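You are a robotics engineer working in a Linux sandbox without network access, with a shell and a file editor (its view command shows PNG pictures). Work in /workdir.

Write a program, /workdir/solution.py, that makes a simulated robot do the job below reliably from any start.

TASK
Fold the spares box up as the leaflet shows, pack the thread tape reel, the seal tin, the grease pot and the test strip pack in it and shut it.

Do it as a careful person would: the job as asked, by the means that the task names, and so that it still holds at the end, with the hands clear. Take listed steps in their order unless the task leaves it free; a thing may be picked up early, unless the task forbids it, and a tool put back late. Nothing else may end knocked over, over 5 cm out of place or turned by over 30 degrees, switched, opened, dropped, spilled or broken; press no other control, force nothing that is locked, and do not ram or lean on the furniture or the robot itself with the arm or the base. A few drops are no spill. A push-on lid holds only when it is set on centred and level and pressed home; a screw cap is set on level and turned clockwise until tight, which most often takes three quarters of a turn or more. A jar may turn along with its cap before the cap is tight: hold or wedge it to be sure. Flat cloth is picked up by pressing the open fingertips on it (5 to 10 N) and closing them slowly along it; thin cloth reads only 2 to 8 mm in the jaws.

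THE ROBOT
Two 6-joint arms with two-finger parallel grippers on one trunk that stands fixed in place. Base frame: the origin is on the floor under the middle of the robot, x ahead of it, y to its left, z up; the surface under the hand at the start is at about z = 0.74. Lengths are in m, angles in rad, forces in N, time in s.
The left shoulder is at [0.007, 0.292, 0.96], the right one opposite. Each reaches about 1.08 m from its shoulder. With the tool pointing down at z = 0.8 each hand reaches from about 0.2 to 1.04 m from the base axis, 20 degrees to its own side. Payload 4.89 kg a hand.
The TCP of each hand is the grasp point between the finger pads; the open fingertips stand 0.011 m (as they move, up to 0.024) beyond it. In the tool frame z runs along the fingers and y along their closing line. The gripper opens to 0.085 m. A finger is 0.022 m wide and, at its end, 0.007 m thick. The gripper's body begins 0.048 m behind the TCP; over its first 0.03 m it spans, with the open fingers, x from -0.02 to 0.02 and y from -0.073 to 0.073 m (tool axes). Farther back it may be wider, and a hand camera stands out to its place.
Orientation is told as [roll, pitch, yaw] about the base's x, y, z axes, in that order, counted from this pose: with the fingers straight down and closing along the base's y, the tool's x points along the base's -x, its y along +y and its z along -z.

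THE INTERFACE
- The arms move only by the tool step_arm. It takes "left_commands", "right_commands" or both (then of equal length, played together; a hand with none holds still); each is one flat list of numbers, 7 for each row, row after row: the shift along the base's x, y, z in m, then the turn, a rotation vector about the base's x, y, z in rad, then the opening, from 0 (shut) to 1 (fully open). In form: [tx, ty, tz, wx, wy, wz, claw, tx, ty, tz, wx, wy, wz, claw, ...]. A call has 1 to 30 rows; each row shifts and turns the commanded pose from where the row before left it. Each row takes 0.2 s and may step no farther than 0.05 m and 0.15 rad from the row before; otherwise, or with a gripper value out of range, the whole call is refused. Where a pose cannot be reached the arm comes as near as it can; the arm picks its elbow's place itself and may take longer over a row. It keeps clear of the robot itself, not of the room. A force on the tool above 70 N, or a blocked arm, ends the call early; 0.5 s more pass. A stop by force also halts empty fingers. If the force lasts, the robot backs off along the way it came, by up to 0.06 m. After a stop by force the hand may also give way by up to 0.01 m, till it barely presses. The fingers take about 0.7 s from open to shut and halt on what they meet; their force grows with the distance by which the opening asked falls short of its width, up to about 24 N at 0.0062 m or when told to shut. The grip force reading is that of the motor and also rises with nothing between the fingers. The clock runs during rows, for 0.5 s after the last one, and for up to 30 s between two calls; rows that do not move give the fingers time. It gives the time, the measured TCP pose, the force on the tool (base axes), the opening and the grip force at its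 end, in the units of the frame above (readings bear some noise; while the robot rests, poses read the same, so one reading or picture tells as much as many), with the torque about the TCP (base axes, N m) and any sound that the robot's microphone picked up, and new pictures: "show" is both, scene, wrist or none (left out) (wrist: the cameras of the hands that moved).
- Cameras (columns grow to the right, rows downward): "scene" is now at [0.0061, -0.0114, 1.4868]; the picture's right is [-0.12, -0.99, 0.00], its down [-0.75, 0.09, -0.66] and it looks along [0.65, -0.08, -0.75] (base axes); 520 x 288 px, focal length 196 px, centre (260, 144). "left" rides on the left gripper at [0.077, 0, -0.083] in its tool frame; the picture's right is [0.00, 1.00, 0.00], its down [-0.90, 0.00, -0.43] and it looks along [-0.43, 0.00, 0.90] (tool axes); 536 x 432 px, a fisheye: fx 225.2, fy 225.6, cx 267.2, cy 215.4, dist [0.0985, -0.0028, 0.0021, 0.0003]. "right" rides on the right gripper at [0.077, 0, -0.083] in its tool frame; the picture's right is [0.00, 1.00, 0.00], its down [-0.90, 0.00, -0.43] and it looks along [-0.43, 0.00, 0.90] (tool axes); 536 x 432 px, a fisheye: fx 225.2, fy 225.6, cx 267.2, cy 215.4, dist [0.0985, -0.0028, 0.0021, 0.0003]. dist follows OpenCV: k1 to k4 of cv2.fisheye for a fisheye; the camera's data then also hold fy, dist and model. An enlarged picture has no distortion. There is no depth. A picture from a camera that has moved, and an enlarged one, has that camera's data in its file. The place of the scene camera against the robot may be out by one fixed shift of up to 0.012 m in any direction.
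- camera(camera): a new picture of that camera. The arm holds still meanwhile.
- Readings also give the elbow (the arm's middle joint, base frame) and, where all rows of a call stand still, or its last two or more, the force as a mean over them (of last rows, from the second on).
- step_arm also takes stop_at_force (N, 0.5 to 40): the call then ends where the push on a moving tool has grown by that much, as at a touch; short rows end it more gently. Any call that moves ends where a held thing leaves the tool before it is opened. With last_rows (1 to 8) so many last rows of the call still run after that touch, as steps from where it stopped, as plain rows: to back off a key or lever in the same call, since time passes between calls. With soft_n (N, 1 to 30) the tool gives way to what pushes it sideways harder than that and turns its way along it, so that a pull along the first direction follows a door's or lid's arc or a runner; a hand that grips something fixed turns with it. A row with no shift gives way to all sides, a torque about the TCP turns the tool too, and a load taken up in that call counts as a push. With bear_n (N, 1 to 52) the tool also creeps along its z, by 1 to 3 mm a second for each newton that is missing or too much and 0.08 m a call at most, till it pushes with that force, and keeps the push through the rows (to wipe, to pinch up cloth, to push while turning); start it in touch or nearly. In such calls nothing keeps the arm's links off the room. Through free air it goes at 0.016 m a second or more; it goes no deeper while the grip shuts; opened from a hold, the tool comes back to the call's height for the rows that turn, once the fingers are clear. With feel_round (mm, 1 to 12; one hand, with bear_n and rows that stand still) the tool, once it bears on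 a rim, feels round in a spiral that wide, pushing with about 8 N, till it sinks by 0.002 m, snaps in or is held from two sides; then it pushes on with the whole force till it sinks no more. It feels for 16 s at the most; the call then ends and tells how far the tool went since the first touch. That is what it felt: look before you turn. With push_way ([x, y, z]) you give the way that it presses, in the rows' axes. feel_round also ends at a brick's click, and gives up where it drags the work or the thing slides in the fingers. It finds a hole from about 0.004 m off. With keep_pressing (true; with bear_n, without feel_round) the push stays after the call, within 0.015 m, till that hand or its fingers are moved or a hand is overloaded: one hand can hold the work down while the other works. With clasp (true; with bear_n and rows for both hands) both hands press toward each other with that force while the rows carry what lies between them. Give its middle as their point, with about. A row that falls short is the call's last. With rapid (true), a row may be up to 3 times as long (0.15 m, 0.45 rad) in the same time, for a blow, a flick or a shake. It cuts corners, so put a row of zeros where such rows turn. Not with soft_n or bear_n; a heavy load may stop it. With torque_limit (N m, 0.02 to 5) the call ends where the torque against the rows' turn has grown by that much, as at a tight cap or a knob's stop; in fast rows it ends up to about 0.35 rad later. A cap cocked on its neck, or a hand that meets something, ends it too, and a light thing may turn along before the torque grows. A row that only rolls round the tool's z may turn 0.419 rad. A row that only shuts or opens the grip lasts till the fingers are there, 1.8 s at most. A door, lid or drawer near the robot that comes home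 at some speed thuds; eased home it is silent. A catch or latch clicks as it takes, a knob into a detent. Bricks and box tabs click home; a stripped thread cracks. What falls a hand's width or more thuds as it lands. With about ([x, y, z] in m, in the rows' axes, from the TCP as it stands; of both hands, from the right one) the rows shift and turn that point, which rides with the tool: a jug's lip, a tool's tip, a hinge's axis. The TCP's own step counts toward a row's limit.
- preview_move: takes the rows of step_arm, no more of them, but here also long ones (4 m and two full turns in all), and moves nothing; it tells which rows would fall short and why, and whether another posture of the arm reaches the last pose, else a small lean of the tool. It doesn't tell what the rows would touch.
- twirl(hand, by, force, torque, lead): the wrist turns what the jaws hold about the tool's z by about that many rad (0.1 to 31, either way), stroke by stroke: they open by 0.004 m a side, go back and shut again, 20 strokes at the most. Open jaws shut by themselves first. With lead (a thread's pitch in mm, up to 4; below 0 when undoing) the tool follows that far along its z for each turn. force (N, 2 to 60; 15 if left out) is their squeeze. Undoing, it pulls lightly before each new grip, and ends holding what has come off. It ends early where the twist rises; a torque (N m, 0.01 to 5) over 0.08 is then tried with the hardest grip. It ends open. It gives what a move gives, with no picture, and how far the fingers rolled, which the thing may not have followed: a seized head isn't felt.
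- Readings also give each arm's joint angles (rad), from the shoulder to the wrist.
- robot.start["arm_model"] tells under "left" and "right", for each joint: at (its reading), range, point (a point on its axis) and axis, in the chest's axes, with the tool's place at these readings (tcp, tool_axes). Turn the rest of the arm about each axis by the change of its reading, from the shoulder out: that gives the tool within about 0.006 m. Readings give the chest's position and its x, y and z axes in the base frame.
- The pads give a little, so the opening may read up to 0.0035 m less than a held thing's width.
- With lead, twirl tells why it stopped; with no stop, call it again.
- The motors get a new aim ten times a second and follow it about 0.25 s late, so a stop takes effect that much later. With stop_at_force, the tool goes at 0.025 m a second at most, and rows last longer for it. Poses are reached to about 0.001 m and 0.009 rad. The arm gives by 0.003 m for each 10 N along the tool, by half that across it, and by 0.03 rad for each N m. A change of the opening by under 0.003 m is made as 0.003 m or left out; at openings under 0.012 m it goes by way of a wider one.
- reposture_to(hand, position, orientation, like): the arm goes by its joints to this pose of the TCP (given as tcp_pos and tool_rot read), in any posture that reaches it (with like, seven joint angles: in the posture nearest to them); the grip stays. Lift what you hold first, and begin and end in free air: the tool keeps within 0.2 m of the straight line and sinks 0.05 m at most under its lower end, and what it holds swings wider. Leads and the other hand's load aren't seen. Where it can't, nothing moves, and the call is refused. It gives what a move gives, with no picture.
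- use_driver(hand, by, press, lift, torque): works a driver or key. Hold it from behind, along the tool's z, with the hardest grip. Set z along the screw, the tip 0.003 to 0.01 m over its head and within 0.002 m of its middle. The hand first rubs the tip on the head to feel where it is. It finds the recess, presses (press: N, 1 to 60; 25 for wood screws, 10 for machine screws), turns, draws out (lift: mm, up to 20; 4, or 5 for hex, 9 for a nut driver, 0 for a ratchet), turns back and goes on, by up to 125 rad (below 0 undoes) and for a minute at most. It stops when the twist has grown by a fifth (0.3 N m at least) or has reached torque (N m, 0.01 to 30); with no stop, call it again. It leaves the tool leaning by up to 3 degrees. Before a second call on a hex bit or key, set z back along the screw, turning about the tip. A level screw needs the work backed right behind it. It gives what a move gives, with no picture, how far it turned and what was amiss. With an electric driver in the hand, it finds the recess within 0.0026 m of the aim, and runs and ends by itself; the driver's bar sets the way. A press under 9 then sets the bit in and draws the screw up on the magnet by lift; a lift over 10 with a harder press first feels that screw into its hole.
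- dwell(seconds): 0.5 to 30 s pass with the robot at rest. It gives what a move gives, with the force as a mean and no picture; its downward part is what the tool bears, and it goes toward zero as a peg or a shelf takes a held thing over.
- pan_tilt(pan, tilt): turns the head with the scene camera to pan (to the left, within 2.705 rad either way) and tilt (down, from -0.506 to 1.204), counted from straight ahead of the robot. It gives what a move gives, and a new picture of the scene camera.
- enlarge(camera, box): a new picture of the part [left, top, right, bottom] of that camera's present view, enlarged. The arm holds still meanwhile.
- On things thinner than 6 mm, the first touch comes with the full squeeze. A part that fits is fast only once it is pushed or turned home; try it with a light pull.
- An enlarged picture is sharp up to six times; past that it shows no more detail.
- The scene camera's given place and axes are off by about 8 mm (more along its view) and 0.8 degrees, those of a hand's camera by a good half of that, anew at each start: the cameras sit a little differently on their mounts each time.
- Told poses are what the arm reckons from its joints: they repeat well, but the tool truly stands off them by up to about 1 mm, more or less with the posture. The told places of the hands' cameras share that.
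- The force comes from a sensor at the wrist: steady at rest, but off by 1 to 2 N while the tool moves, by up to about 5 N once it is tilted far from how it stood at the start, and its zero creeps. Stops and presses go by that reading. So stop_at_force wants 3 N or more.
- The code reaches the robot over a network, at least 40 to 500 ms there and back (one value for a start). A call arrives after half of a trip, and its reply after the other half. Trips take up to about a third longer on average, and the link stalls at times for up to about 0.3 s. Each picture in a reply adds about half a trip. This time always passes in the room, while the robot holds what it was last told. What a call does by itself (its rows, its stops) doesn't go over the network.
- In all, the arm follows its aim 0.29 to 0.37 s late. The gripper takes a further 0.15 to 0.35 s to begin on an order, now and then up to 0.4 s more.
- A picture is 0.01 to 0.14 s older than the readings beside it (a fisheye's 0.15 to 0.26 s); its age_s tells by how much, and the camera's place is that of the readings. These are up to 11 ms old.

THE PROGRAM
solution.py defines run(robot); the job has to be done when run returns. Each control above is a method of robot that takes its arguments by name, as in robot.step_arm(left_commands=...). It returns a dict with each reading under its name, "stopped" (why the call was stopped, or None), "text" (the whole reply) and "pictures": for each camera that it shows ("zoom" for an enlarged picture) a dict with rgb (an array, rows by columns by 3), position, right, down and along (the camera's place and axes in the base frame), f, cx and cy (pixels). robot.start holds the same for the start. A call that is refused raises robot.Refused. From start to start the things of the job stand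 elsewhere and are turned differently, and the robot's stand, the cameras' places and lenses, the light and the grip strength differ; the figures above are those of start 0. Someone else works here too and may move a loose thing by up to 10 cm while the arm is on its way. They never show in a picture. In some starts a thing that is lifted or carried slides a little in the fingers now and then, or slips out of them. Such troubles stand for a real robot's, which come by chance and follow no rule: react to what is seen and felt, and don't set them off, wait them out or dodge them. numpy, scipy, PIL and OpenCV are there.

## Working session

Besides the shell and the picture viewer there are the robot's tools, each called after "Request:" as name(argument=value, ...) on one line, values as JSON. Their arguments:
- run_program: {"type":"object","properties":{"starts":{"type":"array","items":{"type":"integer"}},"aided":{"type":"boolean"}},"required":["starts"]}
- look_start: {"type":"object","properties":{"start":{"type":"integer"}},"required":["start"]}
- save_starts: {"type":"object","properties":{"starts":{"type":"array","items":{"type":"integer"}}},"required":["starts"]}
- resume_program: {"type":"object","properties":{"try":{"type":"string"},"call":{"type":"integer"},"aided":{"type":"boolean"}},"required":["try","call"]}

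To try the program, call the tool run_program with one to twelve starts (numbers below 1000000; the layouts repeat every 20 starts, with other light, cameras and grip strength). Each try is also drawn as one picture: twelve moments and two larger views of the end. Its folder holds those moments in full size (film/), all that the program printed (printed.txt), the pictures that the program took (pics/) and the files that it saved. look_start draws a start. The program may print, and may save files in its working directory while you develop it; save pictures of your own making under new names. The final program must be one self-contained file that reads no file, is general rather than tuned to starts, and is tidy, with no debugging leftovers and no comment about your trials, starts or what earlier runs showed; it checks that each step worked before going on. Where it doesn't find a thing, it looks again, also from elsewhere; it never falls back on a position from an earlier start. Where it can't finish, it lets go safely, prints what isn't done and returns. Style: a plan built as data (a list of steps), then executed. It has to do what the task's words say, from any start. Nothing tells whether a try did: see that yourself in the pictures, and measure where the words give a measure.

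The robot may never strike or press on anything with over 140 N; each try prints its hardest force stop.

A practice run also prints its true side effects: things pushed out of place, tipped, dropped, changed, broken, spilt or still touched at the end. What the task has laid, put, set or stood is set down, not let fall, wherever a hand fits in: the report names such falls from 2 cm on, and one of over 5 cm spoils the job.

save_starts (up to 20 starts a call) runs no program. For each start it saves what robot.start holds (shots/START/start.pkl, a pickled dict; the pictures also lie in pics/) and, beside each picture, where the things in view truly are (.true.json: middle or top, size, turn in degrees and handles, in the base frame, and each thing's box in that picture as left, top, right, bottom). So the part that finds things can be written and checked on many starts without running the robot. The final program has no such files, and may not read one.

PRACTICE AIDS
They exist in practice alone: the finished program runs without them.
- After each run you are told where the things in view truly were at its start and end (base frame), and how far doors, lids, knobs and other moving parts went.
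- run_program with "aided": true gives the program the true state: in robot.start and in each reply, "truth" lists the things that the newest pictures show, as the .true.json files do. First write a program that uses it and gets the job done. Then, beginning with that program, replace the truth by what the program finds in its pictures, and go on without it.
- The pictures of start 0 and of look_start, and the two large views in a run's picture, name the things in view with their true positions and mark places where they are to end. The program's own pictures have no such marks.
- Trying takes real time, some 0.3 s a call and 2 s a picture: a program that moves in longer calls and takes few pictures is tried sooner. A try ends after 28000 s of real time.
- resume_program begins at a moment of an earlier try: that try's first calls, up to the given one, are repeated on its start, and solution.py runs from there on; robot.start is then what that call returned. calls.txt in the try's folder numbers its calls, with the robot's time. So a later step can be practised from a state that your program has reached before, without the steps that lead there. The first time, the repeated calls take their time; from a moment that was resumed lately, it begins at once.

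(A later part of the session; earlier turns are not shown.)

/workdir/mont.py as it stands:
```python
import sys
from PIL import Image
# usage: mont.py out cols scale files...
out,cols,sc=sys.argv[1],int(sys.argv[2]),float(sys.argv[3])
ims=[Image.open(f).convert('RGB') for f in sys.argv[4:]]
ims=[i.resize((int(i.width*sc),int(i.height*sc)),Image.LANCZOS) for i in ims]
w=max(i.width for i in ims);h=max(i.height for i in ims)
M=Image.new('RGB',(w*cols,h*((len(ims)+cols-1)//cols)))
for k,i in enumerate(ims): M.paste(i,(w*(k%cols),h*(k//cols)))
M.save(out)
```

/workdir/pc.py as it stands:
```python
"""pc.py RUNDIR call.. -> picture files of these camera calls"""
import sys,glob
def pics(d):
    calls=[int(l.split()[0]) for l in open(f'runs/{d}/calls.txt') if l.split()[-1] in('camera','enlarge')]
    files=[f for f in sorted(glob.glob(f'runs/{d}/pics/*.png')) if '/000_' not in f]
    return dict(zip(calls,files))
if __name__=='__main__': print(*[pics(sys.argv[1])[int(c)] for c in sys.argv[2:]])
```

```bash
cd /workdir && for s in 1005 1006 1008 1009; do echo == $s; cat runs/055_start$s/printed.txt; python3 - <<E
L=[l.split() for l in open('runs/055_start$s/calls.txt')]
print(' '.join((f"[{l[0]}]" if int(l[0])%10==0 else '')+{'step_arm':'s','camera':'C','enlarge':'E'}.get(l[-1],l[-1]) for l in L[150:]))
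E
done
```

```text
== 1005
roll the inner wall over and lock its tabs: the front wall stands at 99 degrees
pack the thread tape reel: the thread tape reel is not in the hand
The box is folded, packed and shut.
s s s s E C C s s [160]s s s s s s s s s s [170]s s s s s E C C s s [180]s s s s E C C s E C [190]C s s s E C C s s s [200]s s s s s s s s s s [210]s s s E C C s E C C [220]s s s E C C s s s s [230]s s s s s E C C s s [240]s E C C s s s s s s [250]s s s E C C s s s E [260]C C s s s s s s s s [270]s E C C s s s E C C [280]s E C C s s s E C C [290]s s s s s s s E C C [300]s s s E C C s s s C [310]s s C s s s s s E C [320]C s C s s s s s C s [330]s C s s C s s s s s [340]E C C s C s s s s s [350]C s s C s s C s s s [360]s s s s s s s E C C [370]s s C s s C s s s s [380]s E C C s C s s s s [390]s C s s C s s C s s [400]s s s E C C s C s s [410]s s s C s C s C E s [420]C s C s E C C s s s [430]s E C C s s s s s s [440]s s s s s E C C E
== 1006
pack the thread tape reel: the fingers came down on something by the thread tape reel
The box is folded, packed and shut.
s s s s E C C s s [160]s s s s s s s s s s [170]s s s s E C C s E C [180]C s s s E C C s s s [190]s s s s s s E C C s [200]s s E C C s s s s s [210]s s s s E C C s s s [220]E C C s s s s s s s [230]s s E C C s s s E C [240]C s E C C s s s E C [250]C s s s s s s s E C [260]C s s s E C C s s s [270]C s s s s s E C C s [280]C s s s s s C s s C [290]s s s s s E C C s C [300]s s s s s C s s C s [310]s s s s s s s s E C [320]C s s C s s C s s s [330]s s E C C s C s s s [340]s s C s s C s s s s [350]s E C C s C s s s s [360]s C s C s C E s C s [370]C s E C C s s s s E [380]C C s s s s s s s s [390]s s s E C C E
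== 1008
roll the inner wall over and lock its tabs: the front wall stands at 52 degrees
pack the seal tin: the seal tin is not seen at its place in the box
The box is folded, packed and shut.
s s s s E C C s s [160]s s s s s s s s s s [170]s s s E C C s s s s [180]s s E C C s E C C s [190]s s E C C s s s s s [200]s s s s s s s s s s [210]E C C s E C C s s s [220]E C C s s s s s s s [230]s s E C C s s s E C [240]C s s s s s s s s s [250]E C C s s s E C C s [260]s s s s s s s s E C [270]C s s s E C C s E C [280]C s s s E C C s s s [290]s s s s E C C s s s [300]E C C s s s C s s s [310]s s E C C s C s s s [320]s s C s s s s s s E [330]C C s s C E s s s s [340]s E C C s C s s s s [350]s C s s C s s s s s [360]E C C s C s s s s s [370]C s s C s s s s s E [380]C C s C s s s s s C [390]s s C s s s s s E C [400]C s C s s s s s C s [410]C s C E s C s C s E [420]C C s s s s E C C s [430]s s s s s s s s s s [440]E C C E
== 1009
pack the grease pot: the grease pot is not in the hand
The box is folded, packed and shut.
s s s s s s s s s [160]s s s s s s s s E C [170]C s E C C s s s E C [180]C s s s s s s s s s [190]E C C s s s E C C s [200]s s s s s s s s E C [210]C s s s E C C s s s [220]s s s s s s E C C s [230]s s E C C s E C C s [240]s s E C C s s s s s [250]s s E C C s s s E C [260]C s s s C s s C s s [270]s s s E C C s C s s [280]s s s C s s C s s C [290]s s s s s E C C s C [300]s s s s s C s s C s [310]s s s s E C C s C s [320]s s s s C s s C s s [330]C s s s s s s s s s [340]s E C C s s C s s C [350]s s s s s E C C s C [360]s s s s s C s C s C [370]E s C s C s E C C s [380]s s s E C C s s s s [390]s s s s s s s E C C [400]E
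```

```bash
cd /workdir && python3 mont.py /tmp/r1.png 4 0.7 $(python3 pc.py 055_start1005 353 356 367 369 372 375) $(python3 pc.py 055_start1009 327 330 340 342 345 348) $(python3 pc.py 055_start1006 308 318 323 326) && python3 mont.py /tmp/leaf.png 3 1.0 runs/003_start10/pics/00[2-6]_zoom.png runs/002_start10/pics/00[2346]_zoom.png; sed -n 355,368p runs/055_start1005/calls.txt; sed -n 329,341p runs/055_start1009/calls.txt
```

```text
355 549.5 s step_arm
356 549.6 s camera
357 551.3 s step_arm
358 552.2 s step_arm
359 554.0 s step_arm
360 556.3 s step_arm
361 558.0 s step_arm
362 560.0 s step_arm
363 562.5 s step_arm
364 564.4 s step_arm
365 565.5 s step_arm
366 568.2 s step_arm
367 568.4 s enlarge
368 568.5 s camera
329 589.3 s step_arm
330 589.5 s camera
331 591.5 s step_arm
332 592.8 s step_arm
333 594.7 s step_arm
334 597.3 s step_arm
335 599.2 s step_arm
336 601.4 s step_arm
337 604.3 s step_arm
338 606.3 s step_arm
339 607.7 s step_arm
340 610.6 s step_arm
341 611.0 s enlargeTraceback (most recent call last):
  File "/workdir/pc.py", line 7, in <module>
    if __name__=='__main__': print(*[pics(sys.argv[1])[int(c)] for c in sys.argv[2:]])
                                     ~~~~~~~~~~~~~~~~~^^^^^^^^
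KeyError: 340
```

View /tmp/r1.png

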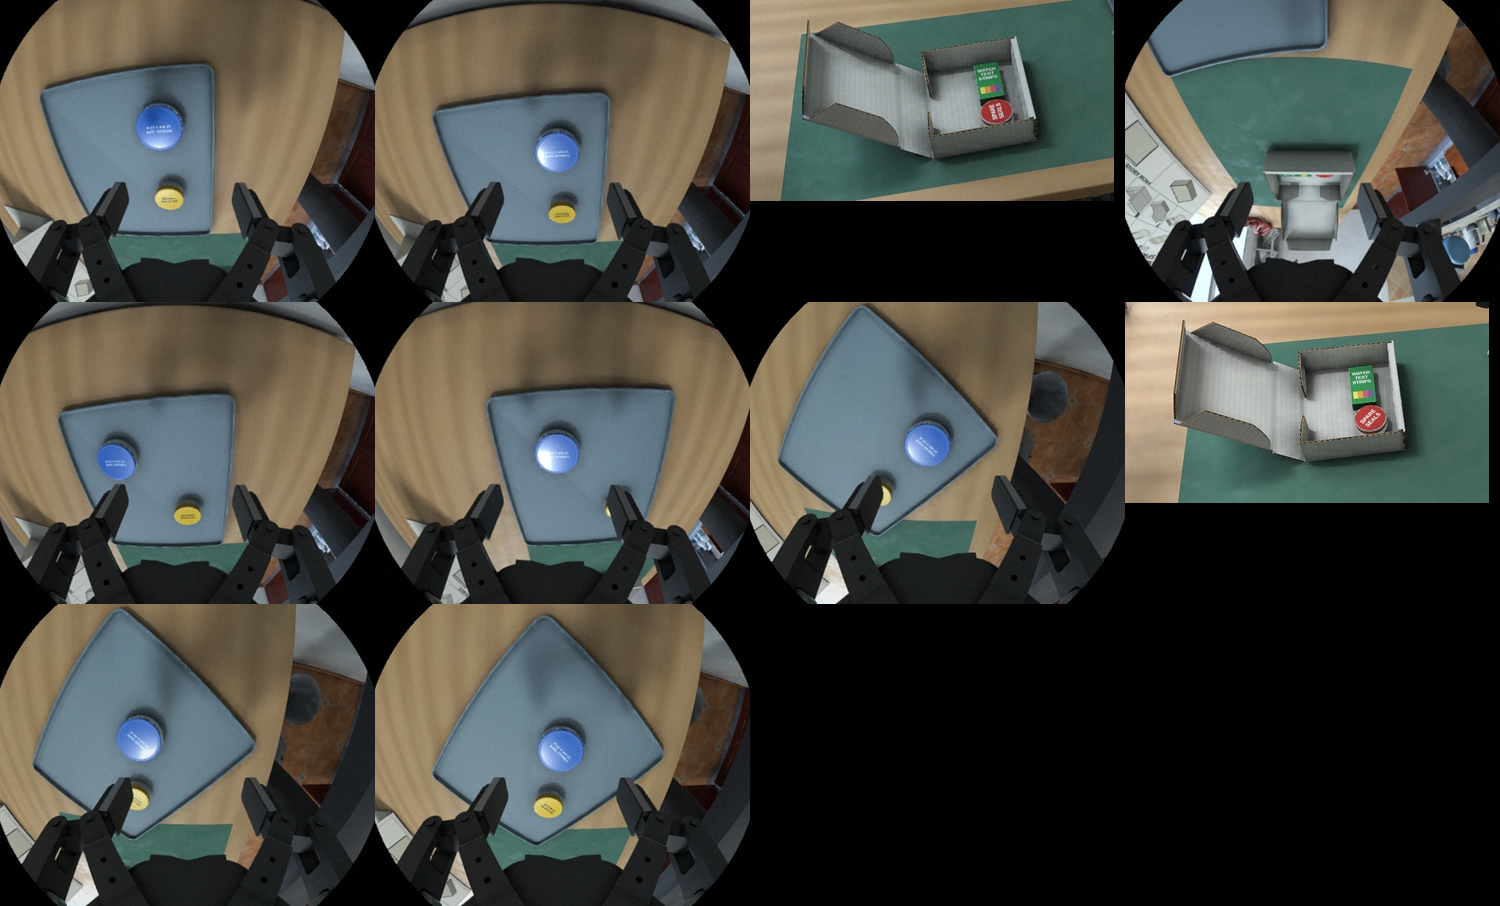

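View /tmp/leaf.png

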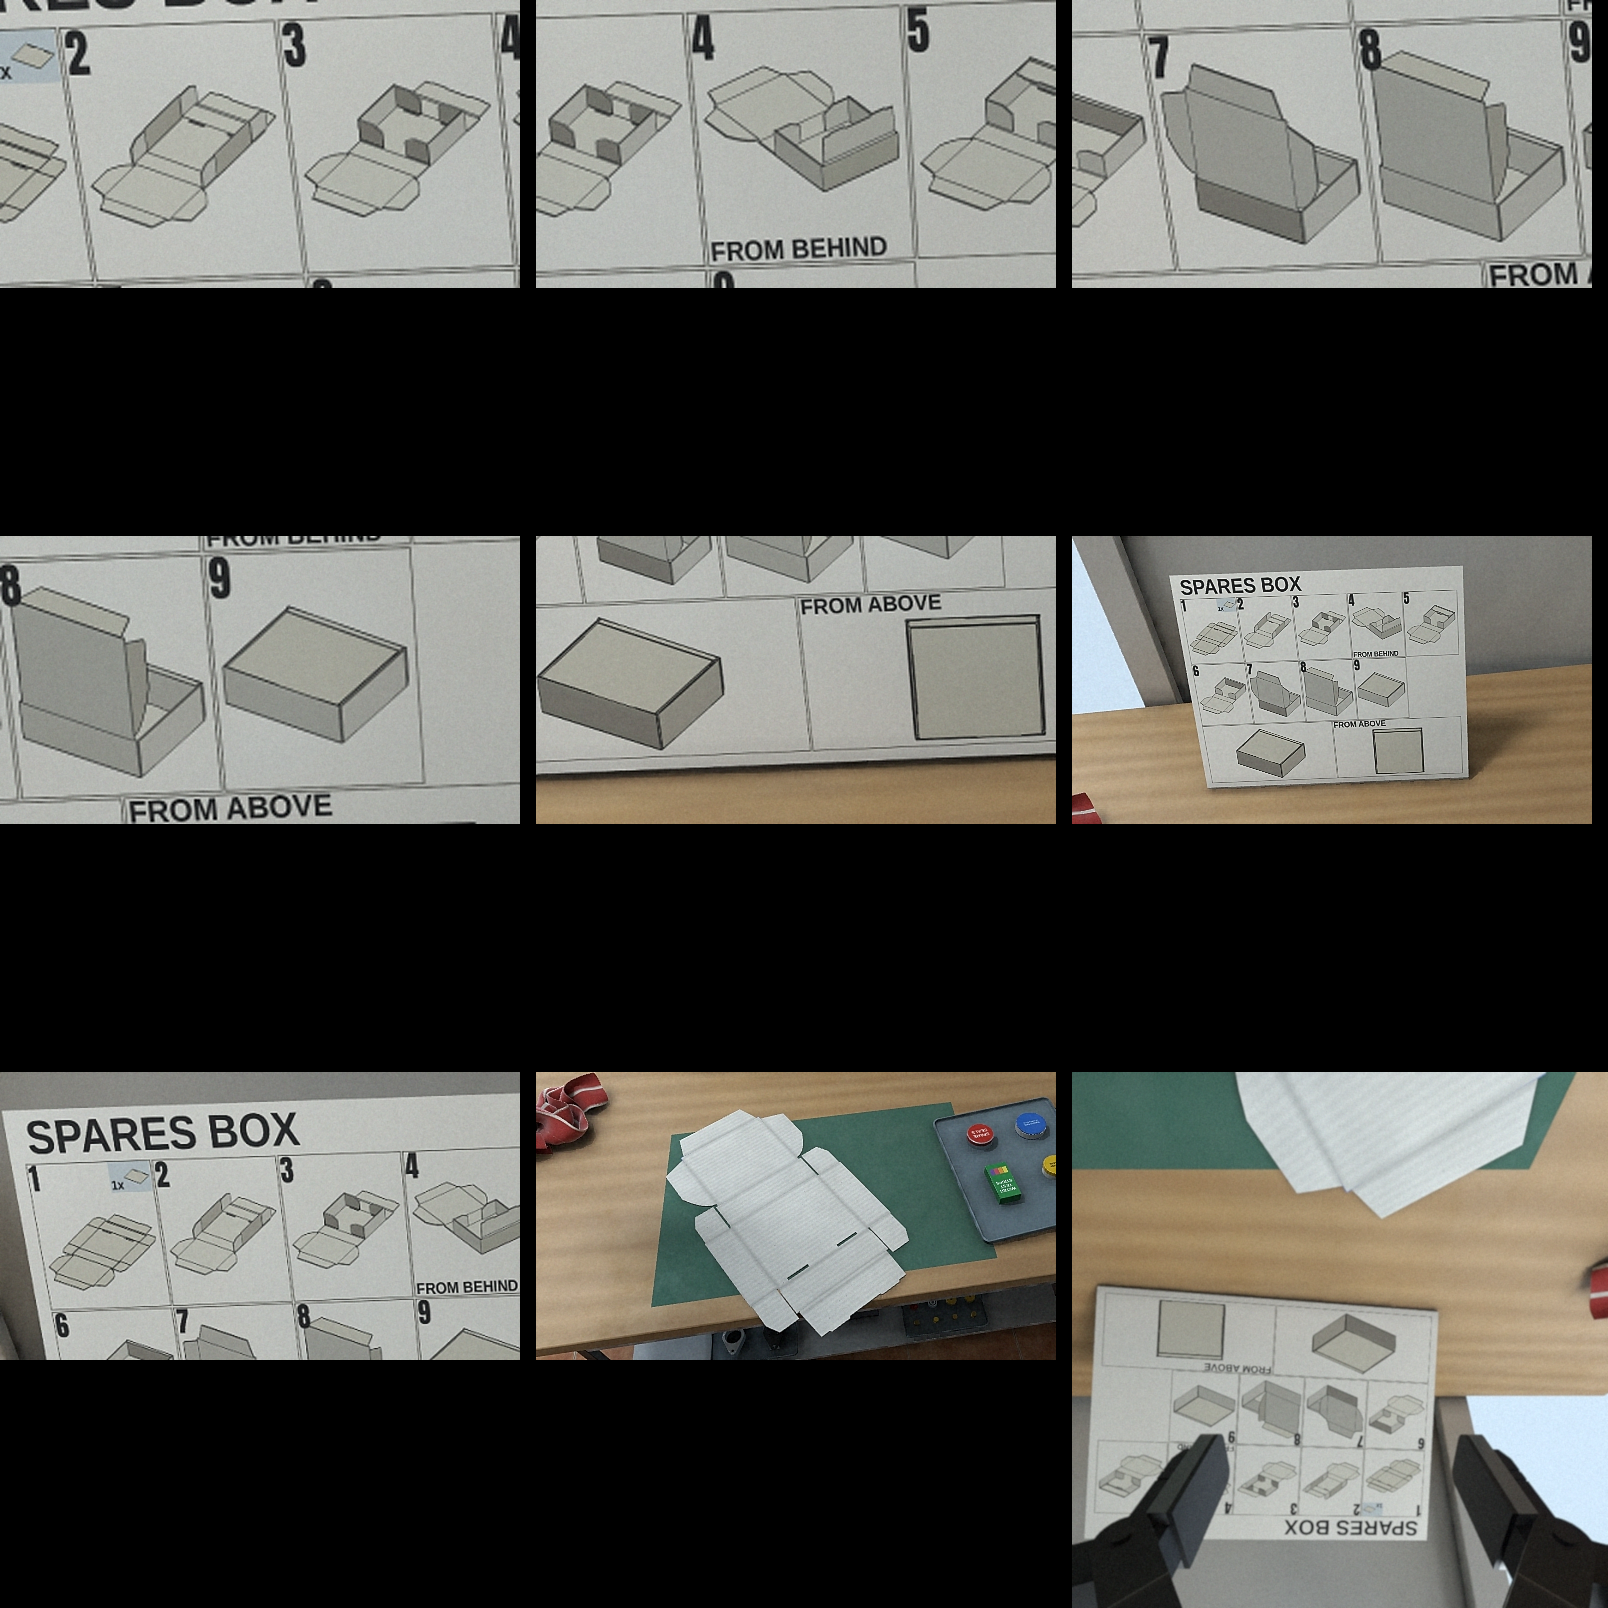

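```bash
cd /workdir && mkdir -p keep && cp solution.py keep/solution_v1.py && cp -r src keep/src_v1
cat src/a_geom.py src/c_arms.py mk.py; cat lg.sh; cat ed.py
```

```text
"""Fold the spares box, pack the four spares in it and shut it.

Lengths are in mm and angles in degrees. World points are the robot's base frame with z counted
from the table top. The box frame has its origin in the middle of the box's floor, y toward the
lid and z up.
"""
import itertools
import re
from collections import namedtuple

import cv2
import numpy as np
from scipy.spatial.transform import Rotation

TABLE = np.array([0.0, 0.0, 740.0])
X, Y, Z = np.eye(3)
HANDS = ("left", "right")
SIDE = {"left": 1, "right": -1}
OTHER = {"left": "right", "right": "left"}


class Trouble(Exception):
    """A step did not work out."""


def cos(a):
    return np.cos(np.radians(a))


def sin(a):
    return np.sin(np.radians(a))


def wrap(angle, period=360):
    return (angle + period / 2) % period - period / 2


def unit(v):
    return v / (np.linalg.norm(v, axis=-1, keepdims=True) + 1e-12)


def turn(axis, angle):
    return cv2.Rodrigues(np.radians(angle) * np.asarray(axis, float))[0]


def heading(azimuth):
    return np.array([cos(azimuth), sin(azimuth), 0.0])


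# ------------------------------------------------------------------------------ the box

CARD = 2.9
HALF_WIDTH, HALF_DEPTH, WALL = 81.5, 71.5, 47.0
LID_HALF, FLAP_CREASE = 77.3, 252.0

# A panel's outline is given on the flat blank and begins with the two ends of its crease.
# `folds` numbers those of its edges that are creases over their whole length.
Panel = namedtuple("Panel", "parent outline folds")


def make_panels():
    def strip(y0, y1, half):
        return [(-half, y0), (half, y0), (half, y1), (-half, y1)]

    def both_halves(points):
        return [(-points[0][0], points[0][1])] + points + [(-x, y) for x, y in points[:0:-1]]

    panels = {
        "floor": Panel(None, strip(-HALF_DEPTH, HALF_DEPTH, HALF_WIDTH), (0, 1, 2, 3)),
        "front wall": Panel("floor", strip(-HALF_DEPTH, -118.5, 83), (0, 2)),
        "wall top": Panel("front wall", strip(-118.5, -125.3, 79), (0, 2)),
        "inner wall": Panel("wall top", both_halves(
            [(79, -125.3), (76.5, -169.5), (62, -169.5), (61, -172), (29, -172), (28, -169.5)]), (0,)),
        "back wall": Panel("floor", strip(HALF_DEPTH, 118.5, HALF_WIDTH), (0, 2)),
        "lid": Panel("back wall", strip(118.5, FLAP_CREASE, LID_HALF), (0, 1, 2, 3)),
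        "flap": Panel("lid", both_halves([(73, FLAP_CREASE), (61.5, 291.5)]), (0,)),
    }
    for side, sign in (("near", -1), ("far", 1)):
        for name, parent, outline in (
                ("side", "floor", [(HALF_WIDTH, -68), (HALF_WIDTH, 68), (128.5, 68), (128.5, -68)]),
                ("front ear", side + " side", [(84.5, -68), (127, -68), (127, -105), (117, -127), (84.5, -127)]),
                ("back ear", side + " side", [(84.5, 68), (127, 68), (127, 101), (116.5, 123), (84.5, 123)]),
                ("wing", "lid", [(LID_HALF, 124.5), (LID_HALF, 246), (115.5, 230), (115.5, 169), (102, 141), (84, 125.5)])):
            folds = (0, 1, 3) if name == "side" else (0,)
            panels[f"{side} {name}"] = Panel(parent, [(sign * x, y) for x, y in outline], folds)
    return panels


PANELS = make_panels()


def edge_samples(panel, spacing=4.0):
    """Points along a panel's edges, their outward normals and whether they lie on a crease."""
    corners = np.array([(x, y, CARD / 2) for x, y in panel.outline])
    ends = np.roll(corners, -1, axis=0)
    winding = np.sign(np.cross(corners, ends)[:, 2].sum())
    points, normals, creases = [], [], []
    for i, (a, b) in enumerate(zip(corners, ends)):
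        length = np.linalg.norm(b - a)
        for d in np.arange(3.0, length - 2.0, spacing):
            points.append(a + (b - a) * d / length)
            normals.append(np.cross(b - a, Z) * winding / length)
            creases.append(i in panel.folds)
    return np.array(points), np.array(normals), np.array(creases)


EDGES = {name: edge_samples(panel) for name, panel in PANELS.items()}


def panel_mask(panel):
    mask = np.zeros((640, 640), np.uint8)
    return cv2.fillPoly(mask, [np.round(np.array(panel.outline) + 320).astype(np.int32)], 1) > 0


MASKS = {name: panel_mask(panel) for name, panel in PANELS.items()}


def panel_frames(box):
    """Rotation and shift of every panel, for a box given as {x, y, yaw, and each crease's angle}."""
    frames = {"floor": (turn(Z, box["yaw"]), np.array([box["x"], box["y"], 0.0]))}
    for name, panel in PANELS.items():
        if panel.parent:
            pivot = np.array([*panel.outline[0], CARD / 2])
            fold = turn(np.cross(Z, EDGES[name][1][0]), box[name])
            rot, shift = frames[panel.parent]
            frames[name] = (rot @ fold, shift + rot @ (pivot - fold @ pivot))
    return frames


def card_on_rays(frames, eye, points):
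    """For the rays from the eye through the points: is there card before them, and behind them?"""
    before = np.zeros(len(points), bool)
    behind = before.copy()
    reach = np.linalg.norm(points - eye, axis=1)
    rays = (points - eye) / reach[:, None]
    for name, (rot, shift) in frames.items():
        origin, ways = (eye - shift) @ rot, rays @ rot
        depth = (CARD / 2 - origin[2]) / (ways[:, 2] + 1e-12)
        cells = np.clip(origin[:2] + ways[:, :2] * depth[:, None] + 320.5, 0, 639).astype(int)
        hit = MASKS[name][cells[:, 1], cells[:, 0]] & (depth > 0)
        before |= hit & (depth < reach)
        behind |= hit & (depth >= reach)
    return before, behind



# ------------------------------------------------------------------------------ moving

TIP = 24.0
FINGER = 11.0
FULL_OPENING = 85.0
ROW_TIME, JAW_TIME = 0.2, 1.6
SHOULDER = 290.0


def pose(point, lean=(0, 0), spin=0.0, opening=0.0):
    """A hand: where its shut fingertips would be, its lean along x and y, its spin and its opening."""
    return np.array([*point, *lean[:2], spin, opening], float)


def shifted(p, shift):
    return p + pose(shift)


def turned(p, yaw):
    rot = turn(Z, yaw)
    return pose(rot @ p[:3], rot[:2, :2] @ p[3:5], p[5] + yaw, p[6])


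def leaning(lean):
    return turn((-lean[1], lean[0], 0), 1)


def attitude(p):
    return leaning(p[3:5]) @ turn(Z, p[5])


def shortening(opening):
    """How far the fingertips draw back as the jaws open."""
    return 0.942 * (57.0 - np.sqrt(57.15 ** 2 - (opening / 2 - 5.1) ** 2))


def command_row(a, b):
    """The row of step_arm that leads from one pose to the next."""
    shift = b[:3] - a[:3] + TIP * (attitude(b) - attitude(a))[:, 2]
    rotation = Rotation.from_matrix(attitude(b) @ attitude(a).T).as_rotvec()
    return [float(v) for v in (*shift / 1000, *rotation, b[6] / FULL_OPENING)]


def between(start, end, speed, rate):
    """Evenly spaced pairs of poses that lead both hands from `start` to `end`."""
    change = end - start
    seconds = max(np.linalg.norm(change[:, :3], axis=1).max() / speed, JAW_TIME * (np.abs(change[:, 6]).max() > 32),
                  *(np.degrees(Rotation.from_matrix(attitude(b) @ attitude(a).T).magnitude()) * 100 / rate
                    for part in (0, 0.5, 1) for a, b in zip(start + part * change, start + (part + 0.01) * change)))
    count = max(1, int(np.ceil(seconds / ROW_TIME - 1e-6)))
    pairs = np.linspace(start, end, count + 1)[1:]
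    pairs[..., 6] = end[:, 6]
    return list(pairs)


class Arms:
    """Leads both hands through world poses."""

    def __init__(self, robot):
        self.robot, self.reply, self.clicks = robot, robot.start, 0
        self.aims = np.array([pose((0, 0, 0), opening=FULL_OPENING)] * 2)
        self.aims = np.array([self.measured(hand) for hand in HANDS])

    def aim(self, hand):
        return self.aims[HANDS.index(hand)]

    def measured(self, hand):
        rot = Rotation.from_euler("xyz", self.reply[hand + "_tool_rot"]).as_matrix()
        up, aim = rot[:, 2], self.aim(hand)
        lean = unit(up[:2]) * np.degrees(np.arctan2(np.hypot(*up[:2]), up[2]))
        spun = leaning(lean).T @ rot
        spin = aim[5] + wrap(np.degrees(np.arctan2(spun[1, 0], spun[0, 0])) - aim[5])
        return pose(1000 * np.array(self.reply[hand + "_tcp_pos"]) - TABLE - TIP * up, lean, spin, aim[6])

    def opening(self, hand):
        return 1000 * self.reply[hand + "_opening"]

    def follow(self, paths, speed=200, rate=40, wait=0.0, **options):
        """Play each hand's list of poses. Tells whether a touch that was asked for ended it early."""
        pairs = [self.aims]
        for i in range(max(map(len, paths.values()))):
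            end = [paths[hand][:i + 1][-1] if hand in paths else self.aim(hand) for hand in HANDS]
            pairs += between(pairs[-1], np.array(end), speed, rate)
        pairs = pairs[1:] + pairs[-1:] * round(wait / ROW_TIME)
        while pairs:
            batch = [self.aims] + pairs[:30]
            commands = {hand + "_commands": [v for a, b in zip(batch, batch[1:]) for v in command_row(a[k], b[k])]
                        for k, hand in enumerate(HANDS)}
            self.reply = self.robot.step_arm(**commands, **options)
            self.clicks += sum(line.count("click") for line in re.findall(r"heard:.*", self.reply["text"]))
            short = re.search(r".*out of reach.*", self.reply["text"])
            stop = self.reply["stopped"] or short and short[0]
            if not stop:
                self.aims, pairs = batch[-1], pairs[30:]
                continue
            # A stop makes the measured poses the commanded ones.
            row = re.search(r"row (\d+)", stop)
            done = min(int(row[1]) if row else 1, len(batch) - 1)
            self.aims = batch[done]
            self.aims = np.array([self.measured(hand) for hand in HANDS])
            if "held thing" in stop:
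                # Card that slides off an open finger is reported like this too, so the caller judges.
                pairs = between(self.aims, batch[done], 200, 40) + pairs[done:]
            elif "stop_at_force" in options and not short:
                return True
            else:
                raise Trouble(stop)
        return False

"""mk.py final | mk.py dbg [override=0/1] [last=N] [resume=RUNDIR:STEP] [extra=file]"""
import sys,glob,pickle,base64,py_compile
src=''.join(open(f).read() for f in sorted(glob.glob('src/*.py'))); o=dict(a.split('=') for a in sys.argv[2:])
if sys.argv[1]=='dbg':
    first,call,state=0,0,None
    if 'resume' in o:
        d,first=o['resume'].split(':'); first=int(first); call,st=pickle.load(open(glob.glob(f'runs/{d}*/states.pkl')[0],'rb'))[first]; state=base64.b64encode(st); print('resume call',call); first=int(o.get('first',first))
    src+=f"\nOVERRIDE={o.get('override',0)}; FIRST={first}; LAST={o.get('last',None)}; FIRST_CALL={call}; STATE={state!r}\n"+open('dbg.py').read()+(open(o['extra']).read() if 'extra' in o else '')
open('solution.py','w').write(src); py_compile.compile('solution.py',doraise=True); print(src.count('\n'),'lines')
#!/bin/sh
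# lg.sh run start fromstep tostep
awk -v a=$3 -v b=$4 '/^STEP/{p=($2>=a&&$2<=b)} p' runs/$1_start$2/log.txt | sed 's/^  *//' | cut -c1-${5:-190}
class Ed:
    def __init__(s,p): s.p=p; s.s=open(p).read()
    def rep(s,a,b,n=1):
        assert s.s.count(a)>=1 and (n==0 or s.s.count(a)==n),(s.s.count(a),a[:60]); s.s=s.s.replace(a,b); return s
    def span(s,a,b,new):
        i=s.s.index(a); j=s.s.index(b,i+1) if b else len(s.s); s.s=s.s[:i]+new+s.s[j:]; return s
    def save(s): open(s.p,'w').write(s.s)
```

```bash
cd /workdir && cat src/b_vision.py; ls; ls src; cat src/dbg*.py 2>/dev/null
```

```text
# ------------------------------------------------------------------------------ seeing

class Camera:
    """What is learnt of a camera: its mounting error (3 shifts, 3 turns) and its colour cast."""

    def __init__(self):
        self.error, self.cast = np.zeros(6), np.ones(3)


class View:
    """A picture with its camera."""

    def __init__(self, picture, camera):
        self.data, self.camera = picture, camera
        self.told_eye = 1000 * np.asarray(picture["position"], float) - TABLE
        self.told_axes = np.array([picture[k] for k in ("right", "down", "along")], float).T
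        self.rgb = cv2.GaussianBlur((np.asarray(picture["rgb"]) / camera.cast).astype(np.float32), (0, 0), 0.6)
        red, green, blue = self.rgb.transpose(2, 0, 1)
        # The blue print on the lid counts as card.
        red = np.maximum(red, np.minimum(red + 3 * (blue - 1.1 * green), blue))
        self.white = np.log(np.minimum(red, blue) + 60)
        self.tinted = ((red < 0.84 * green) | (blue < 0.7 * red)).astype(np.float32)
        self.black = (green < 0.22 * np.percentile(green, 97)).astype(np.float32)

    def pose(self):
        error = self.camera.error
        return self.told_eye + self.told_axes @ error[:3], self.told_axes @ turn(error[3:], 1)

    def project(self, points):
        eye, axes = self.pose()
        local, d = (points - eye) @ axes, self.data
        if d.get("model") == "fisheye":
            r = np.hypot(local[..., 0], local[..., 1]) + 1e-9
            theta = np.arctan2(r, local[..., 2])
            scale = theta * np.polyval([*d["dist"][::-1], 1.0], theta ** 2) / r
        else:
            scale = 1 / np.maximum(local[..., 2], 1.0)
        return local[..., :2] * scale[..., None] * (d["f"], d.get("fy") or d["f"]) + (d["cx"], d["cy"]) - 0.5

    @staticmethod
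    def sample(image, pixels):
        """Values at a 2-D array of pixel positions; NaN outside the picture."""
        if not pixels.size:
            return np.zeros(pixels.shape[:2])
        return cv2.remap(image, pixels.astype(np.float32), None, cv2.INTER_LINEAR,
                         borderMode=cv2.BORDER_CONSTANT, borderValue=(np.nan,) * 3)

    def from_above(self, image, middle, half, step, z):
        """The picture laid out on the level plane at height z, and the world point of each cell."""
        xs, ys = (m + np.arange(-h, h + step / 2, step) for m, h in zip(middle, half))
        grid = np.stack([*np.meshgrid(xs, ys), np.full((len(ys), len(xs)), float(z))], -1)
        return self.sample(image, self.project(grid)), grid


class Outline:
    """The places where one view should see the white card end, for a box in a given state.

    White ends at the table and at the card's dark cut edges; beyond a cut edge it may begin again.
    """

    def __init__(self, view, box, names=tuple(PANELS)):
        self.view = view
        eye, frames = view.pose()[0], panel_frames(box)
        flat, normals, creases = (np.concatenate([EDGES[n][i] for n in names] * 2) for i in range(3))
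        self.owners = np.concatenate([[list(PANELS).index(n)] * len(EDGES[n][0]) for n in names] * 2)
        rot, shift = self.carriers(frames)
        near = np.arange(len(flat)) < len(flat) / 2
        sight = unit(np.einsum("nij,ni->nj", rot, eye - shift) - flat)
        on_cut, on_face = np.sum(sight * normals, 1), np.abs(sight[:, 2])
        face, sign = np.sign(sight[:, 2:]) * Z, np.where(near, 1, -1)[:, None]
        self.flat = flat + sign * face * CARD / 2
        across = sign * np.einsum("nij,nj->ni", rot, unit(on_face[:, None] * normals - on_cut[:, None] * face))
        points = self.points(frames)
        pixels = view.project(points)
        per_mm = view.project(points + across) - pixels
        cut_shows = ~creases & (on_cut > 0.4)
        keep = (near | cut_shows) & (np.linalg.norm(per_mm, axis=1) > 0.2)
        keep &= view.sample(view.black, np.array([pixels - 4 * per_mm, pixels + 4 * per_mm])).min(0) < 0.5
        points, across = points[keep], across[keep]
        hidden = card_on_rays(frames, eye, points + 4 * unit(eye - points))[0]
        card_inside, card_outside = (np.logical_or(*card_on_rays(frames, eye, points + d * across)) for d in (-3, 4.5))
        keep[keep] = ~hidden & card_inside & (cut_shows[keep] | ~card_outside)
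        self.flat, self.owners, self.pixels, self.per_mm = self.flat[keep], self.owners[keep], pixels[keep], per_mm[keep]

    def carriers(self, frames):
        return [np.array([frames[name][i] for name in PANELS])[self.owners] for i in range(2)]

    def points(self, frames):
        rot, shift = self.carriers(frames)
        return np.einsum("nij,nj->ni", rot, self.flat) + shift

    def evidence(self):
        """Points for each edge that is there, less points for those missing or lying on the bare table."""
        contrast = self.contrast(self.pixels + np.array([-0.7, 0, 0.7])[:, None, None] * self.per_mm).max(0)
        tinted = self.view.sample(self.view.tinted, (self.pixels - 3 * self.per_mm)[None])[0] > 0.5
        return np.where(tinted, -1.0, np.clip(contrast / 0.2, 0, 1) - 0.35).sum()

    def contrast(self, pixels):
        """How much darker it gets across the edge at pixels[trial, sample]."""
        step = unit(self.per_mm) * np.maximum(np.linalg.norm(self.per_mm, axis=1, keepdims=True), 1.0)
        inside, outside = (self.view.sample(self.view.white, pixels + s * step) for s in (-1, 1))
        return np.nan_to_num(inside - outside)

    def match(self, reach):
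        """Offset (mm) from each sample to the nearest clear edge, and how much that counts."""
        offsets = np.linspace(-reach, reach, 31)
        contrast = self.contrast(self.pixels + offsets[:, None, None] * self.per_mm)
        best = np.argmax(contrast * (1 - 0.15 * (offsets[:, None] / reach) ** 4), axis=0)
        strength = contrast[best, np.arange(len(best))] * (best > 0) * (best < len(offsets) - 1)
        return offsets[best], np.clip((strength - 0.04) / 0.1, 0, 1)

    def offsets(self, frames):
        """How far (mm) the samples have moved across their edges once the panels stand at `frames`."""
        moved = self.view.project(self.points(frames)) - self.pixels
        return np.sum(moved * self.per_mm, 1) / np.sum(self.per_mm ** 2, 1)


def fit_box(views, box, spreads, reaches=(5, 3, 2), errors=()):
    """Fit the named numbers of the box, and the given camera errors, to the edges in the views.

    `spreads` tells how far each number may be off. Returns the box and the share of its edges
    that were found.
    """
    box, names = dict(box), list(spreads)
    values = np.concatenate([[box[n] for n in names], *errors])
    prior = np.concatenate([values[:len(names)], np.zeros(6 * len(errors))])
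    stiffness = 2.0 / np.array([*spreads.values(), *[8, 8, 8, 0.8, 0.8, 0.8] * len(errors)])

    def adopt(v):
        box.update(zip(names, v))
        for error, part in zip(errors, v[len(names):].reshape(-1, 6)):
            error[:] = part
        frames = panel_frames(box)
        return np.concatenate([outline.offsets(frames) for outline in outlines])

    for reach in reaches:
        outlines = [Outline(view, box) for view in views]
        seen, trust = (np.concatenate(a) for a in zip(*[outline.match(reach) for outline in outlines]))
        slopes = np.array([adopt(values + 0.05 * e) / 0.05 for e in np.eye(len(values))]).T
        step = np.zeros(len(values))
        for scale in reach * np.array([1, 0.6, 0.4, 0.3, 0.3]):
            weights = trust / (1 + ((seen - slopes @ step) / scale) ** 2) ** 2
            step = np.linalg.solve(slopes.T * weights @ slopes + np.diag(stiffness ** 2),
                                   slopes.T @ (weights * seen) + stiffness ** 2 * (prior - values))
        values = values + step
        misses = seen - adopt(values)
    return box, np.sum(trust * (np.abs(misses) < 1.2)) / max(len(trust), 1)


def search_box(view, box, middle, half, yaws, step=4.0):
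    """Coarse pose of the box: where its silhouette best matches something white on the table."""
    image, grid = view.from_above(view.white, middle, np.add(half, 320), step, 0)
    image = np.nan_to_num(np.clip(image, *np.nanpercentile(image, (15, 97))), nan=np.nanmedian(image))
    eye, size, best = view.pose()[0], int(320 / step), (-np.inf,)
    for yaw in yaws:
        shape = np.zeros((2 * size + 1,) * 2, np.float32)
        for name, (rot, shift) in panel_frames({**box, "x": middle[0], "y": middle[1], "yaw": yaw}).items():
            corners = np.array([(x, y, CARD) for x, y in PANELS[name].outline]) @ rot.T + shift
            cast = eye + (corners - eye) * (eye[2] / (eye[2] - corners[:, 2:]))
            cv2.fillPoly(shape, [np.round((cast[:, :2] - middle) / step + size).astype(np.int32)], 1.0)
        score = cv2.matchTemplate(image.astype(np.float32), shape - cv2.blur(shape, (7, 7)), cv2.TM_CCORR)
        _, peak, _, (col, row) = cv2.minMaxLoc(score)
        best = max(best, (peak, *grid[row + size, col + size, :2], yaw))
    return {**box, "x": best[1], "y": best[2], "yaw": float(best[3])}


def scan_creases(views, box, creases):
    """The angles of the creases at which the edges of their panels, and of those on them, show best."""
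    names = [name for name, panel in PANELS.items() if name in creases or panel.parent in creases]
    angles = range(-3, int(box[creases[0]]) + 31, 3) if len(creases) == 1 else range(0, 101, 4)
    states = (dict(zip(creases, choice)) for choice in itertools.product(angles, repeat=len(creases)))
    return max(states, key=lambda state: sum(Outline(view, {**box, **state}, names).evidence() for view in views))


# `size` is the width that the jaws take, the length and the height, and `squeeze` how far under
# that width they are told to shut. `hue` is the range of hues of the item's top. `place` is its
# spot in the box and `spin` the hand's spin as it is set down there.
Item = namedtuple("Item", "size squeeze hue place spin")
ITEMS = {
    "seal tin": Item((46, 46, 18), 5, (335, 375), (-34, -27), 90),
    "test strip pack": Item((36, 70, 17), 3, (105, 158), (30, -21), 0),
    "thread tape reel": Item((52, 52, 17), 4, (205, 245), (-29, 28), 90),
    "grease pot": Item((40, 40, 19), 4, (42, 72), (35, 28), 90),
}
Sighting = namedtuple("Sighting", "point yaw score")
MAT_DEPTH = 345


def colour_mask(view, hue, saturation):
    hsv = cv2.cvtColor(view.rgb, cv2.COLOR_RGB2HSV)
    in_range = ((hsv[..., 0] - hue[0]) % 360 < hue[1] - hue[0]) & (hsv[..., 2] > 30)
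    return np.float32(in_range * np.clip(0.5 + (hsv[..., 1] - saturation) / 0.3, 0, 1))


def learn_cast(view, box):
    """Read the camera's colour cast off the white floor of the box."""
    floor = view.from_above(np.float32(view.data["rgb"]), (box["x"], box["y"]), (60, 60), 4, CARD)[0].reshape(-1, 3)
    floor = floor[floor.min(axis=1) > 90]
    if len(floor) > 50:
        view.camera.cast = np.median(floor / floor.mean(axis=1, keepdims=True), axis=0)


def edge_field(image):
    """Each cell's edge as a vector at twice its angle, so that either contrast counts alike."""
    gradient = cv2.Sobel(image, -1, 1, 0) + 1j * cv2.Sobel(image, -1, 0, 1)
    field = np.nan_to_num(np.sum(gradient ** 2, axis=2)) / (np.nansum(np.abs(gradient) ** 2, axis=2) + 90 ** 2)
    return np.float32(np.dstack([field.real, field.imag]))


def top_shape(item, yaw, step, shift, scale):
    """The item's top, turned, shifted and scaled, as the distance of each cell from its outline."""
    width, length = item.size[:2]
    cells = int((0.55 * length + 20) / step)
    y, x = step * np.mgrid[-cells:cells + 1, -cells:cells + 1]
    x, y = (x - shift[0]) / scale, (y - shift[1]) / scale
    if width == length:
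        return np.hypot(x, y) - width / 2
    return np.maximum(abs(x * cos(yaw) + y * sin(yaw)) - length / 2, abs(y * cos(yaw) - x * sin(yaw)) - width / 2)


def find_item(view, item, middle, half, foot):
    """Where the item's outlines and the colour of its top fit the picture best, or None."""
    step, eye = 1.0 if half < 200 else 2.0, view.pose()[0]
    image, grid = view.from_above(view.rgb, middle[:2], (half + 60,) * 2, step, foot + item.size[2])
    edges = edge_field(image)
    paint = np.nan_to_num(view.sample(colour_mask(view, item.hue, 0.42), view.project(grid)))
    depths = np.linspace(0, item.size[2] / (eye[2] - foot), 6)
    sightings = []
    for yaw in range(0, 180, 3) if item.size[0] != item.size[1] else [0]:
        slices = [top_shape(item, yaw, step, depth * (eye[:2] - middle[:2]), 1 - depth) for depth in depths]
        top, body = slices[0], np.min(slices, axis=0)
        outline = edge_field(np.float32(100 * np.clip(np.dstack([top, top, body]) / step, -0.5, 0.5)))
        inside, around = (top < 0) * 0.5 + (body < 0), (body > 1) & (body < 7)
        shape = cv2.matchTemplate(edges, outline / np.linalg.norm(outline, axis=2).sum(), cv2.TM_CCORR)
        colour = cv2.matchTemplate(paint, np.float32(inside / inside.sum() - around / around.sum()), cv2.TM_CCORR)
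        _, score, _, (col, row) = cv2.minMaxLoc((shape + colour) * (colour > 0.1))
        sightings.append(Sighting(grid[row + len(top) // 2, col + len(top) // 2], yaw, score))
    return max((seen for seen in sightings if seen.score > 0.65), key=lambda seen: seen.score, default=None)


def find_mat(view):
    """The middle of the green cutting mat along x, or None."""
    mask, grid = view.from_above(colour_mask(view, (148, 178), 0.2), (650, 0), (400, 330), 4, 0)
    green = np.minimum(np.sum(mask > 0.5, axis=0), 25) / 25
    cover = np.convolve(green, np.ones(MAT_DEPTH // 4), "same") / (MAT_DEPTH // 4)
    return grid[0, np.argmax(cover), 0] if cover.max() > 0.45 else None


class Eyes:
    """Takes pictures with the three cameras."""

    def __init__(self, robot):
        self.robot = robot
        self.cameras = {name: Camera() for name in ("scene", *HANDS)}
        self.overview = self.view("scene")

    def view(self, camera):
        return View(self.robot.camera(camera=camera)["pictures"][camera], self.cameras[camera])

    def close_up(self, point, half_width):
        """The scene camera's enlarged picture of the surroundings of a world point."""
        size = np.array(self.overview.white.shape[::-1])
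        half = self.overview.data["f"] * half_width / np.linalg.norm(point - self.overview.told_eye) * size / size[0]
        middle = np.clip(self.overview.project(point), half, size - half)
        part = [int(edge) for edge in (*(middle - half), *(middle + half))]
        return View(self.robot.enlarge(camera="scene", box=part)["pictures"]["zoom"], self.cameras["scene"])
__pycache__
arm.py
clr.py
dbg.py
e1.py
e2.py
e3.py
e4.py
e5.py
e6.py
e7.py
e8.py
e9.py
e_front.py
e_roll1.py
e_roll2.py
e_sides.py
ed.py
ev.py
keep
last.sh
lg.sh
lk.py
mk.py
mk.sh
mock.py
mont.py
ov.py
p1.py
pc.py
pics
runs
shots
show_truth.py
solution.py
src
start0
t1.py
t10.py
t11.py
t2.py
t3.py
t4.py
t5.py
t6.py
t7.py
t8.py
t9.py
tv.py
v
vis.py
x0.py
x1.py
x2.py
x3.py
xlib.py
a_geom.py
b_vision.py
c_arms.py
d_job.py
e_plan.py
```

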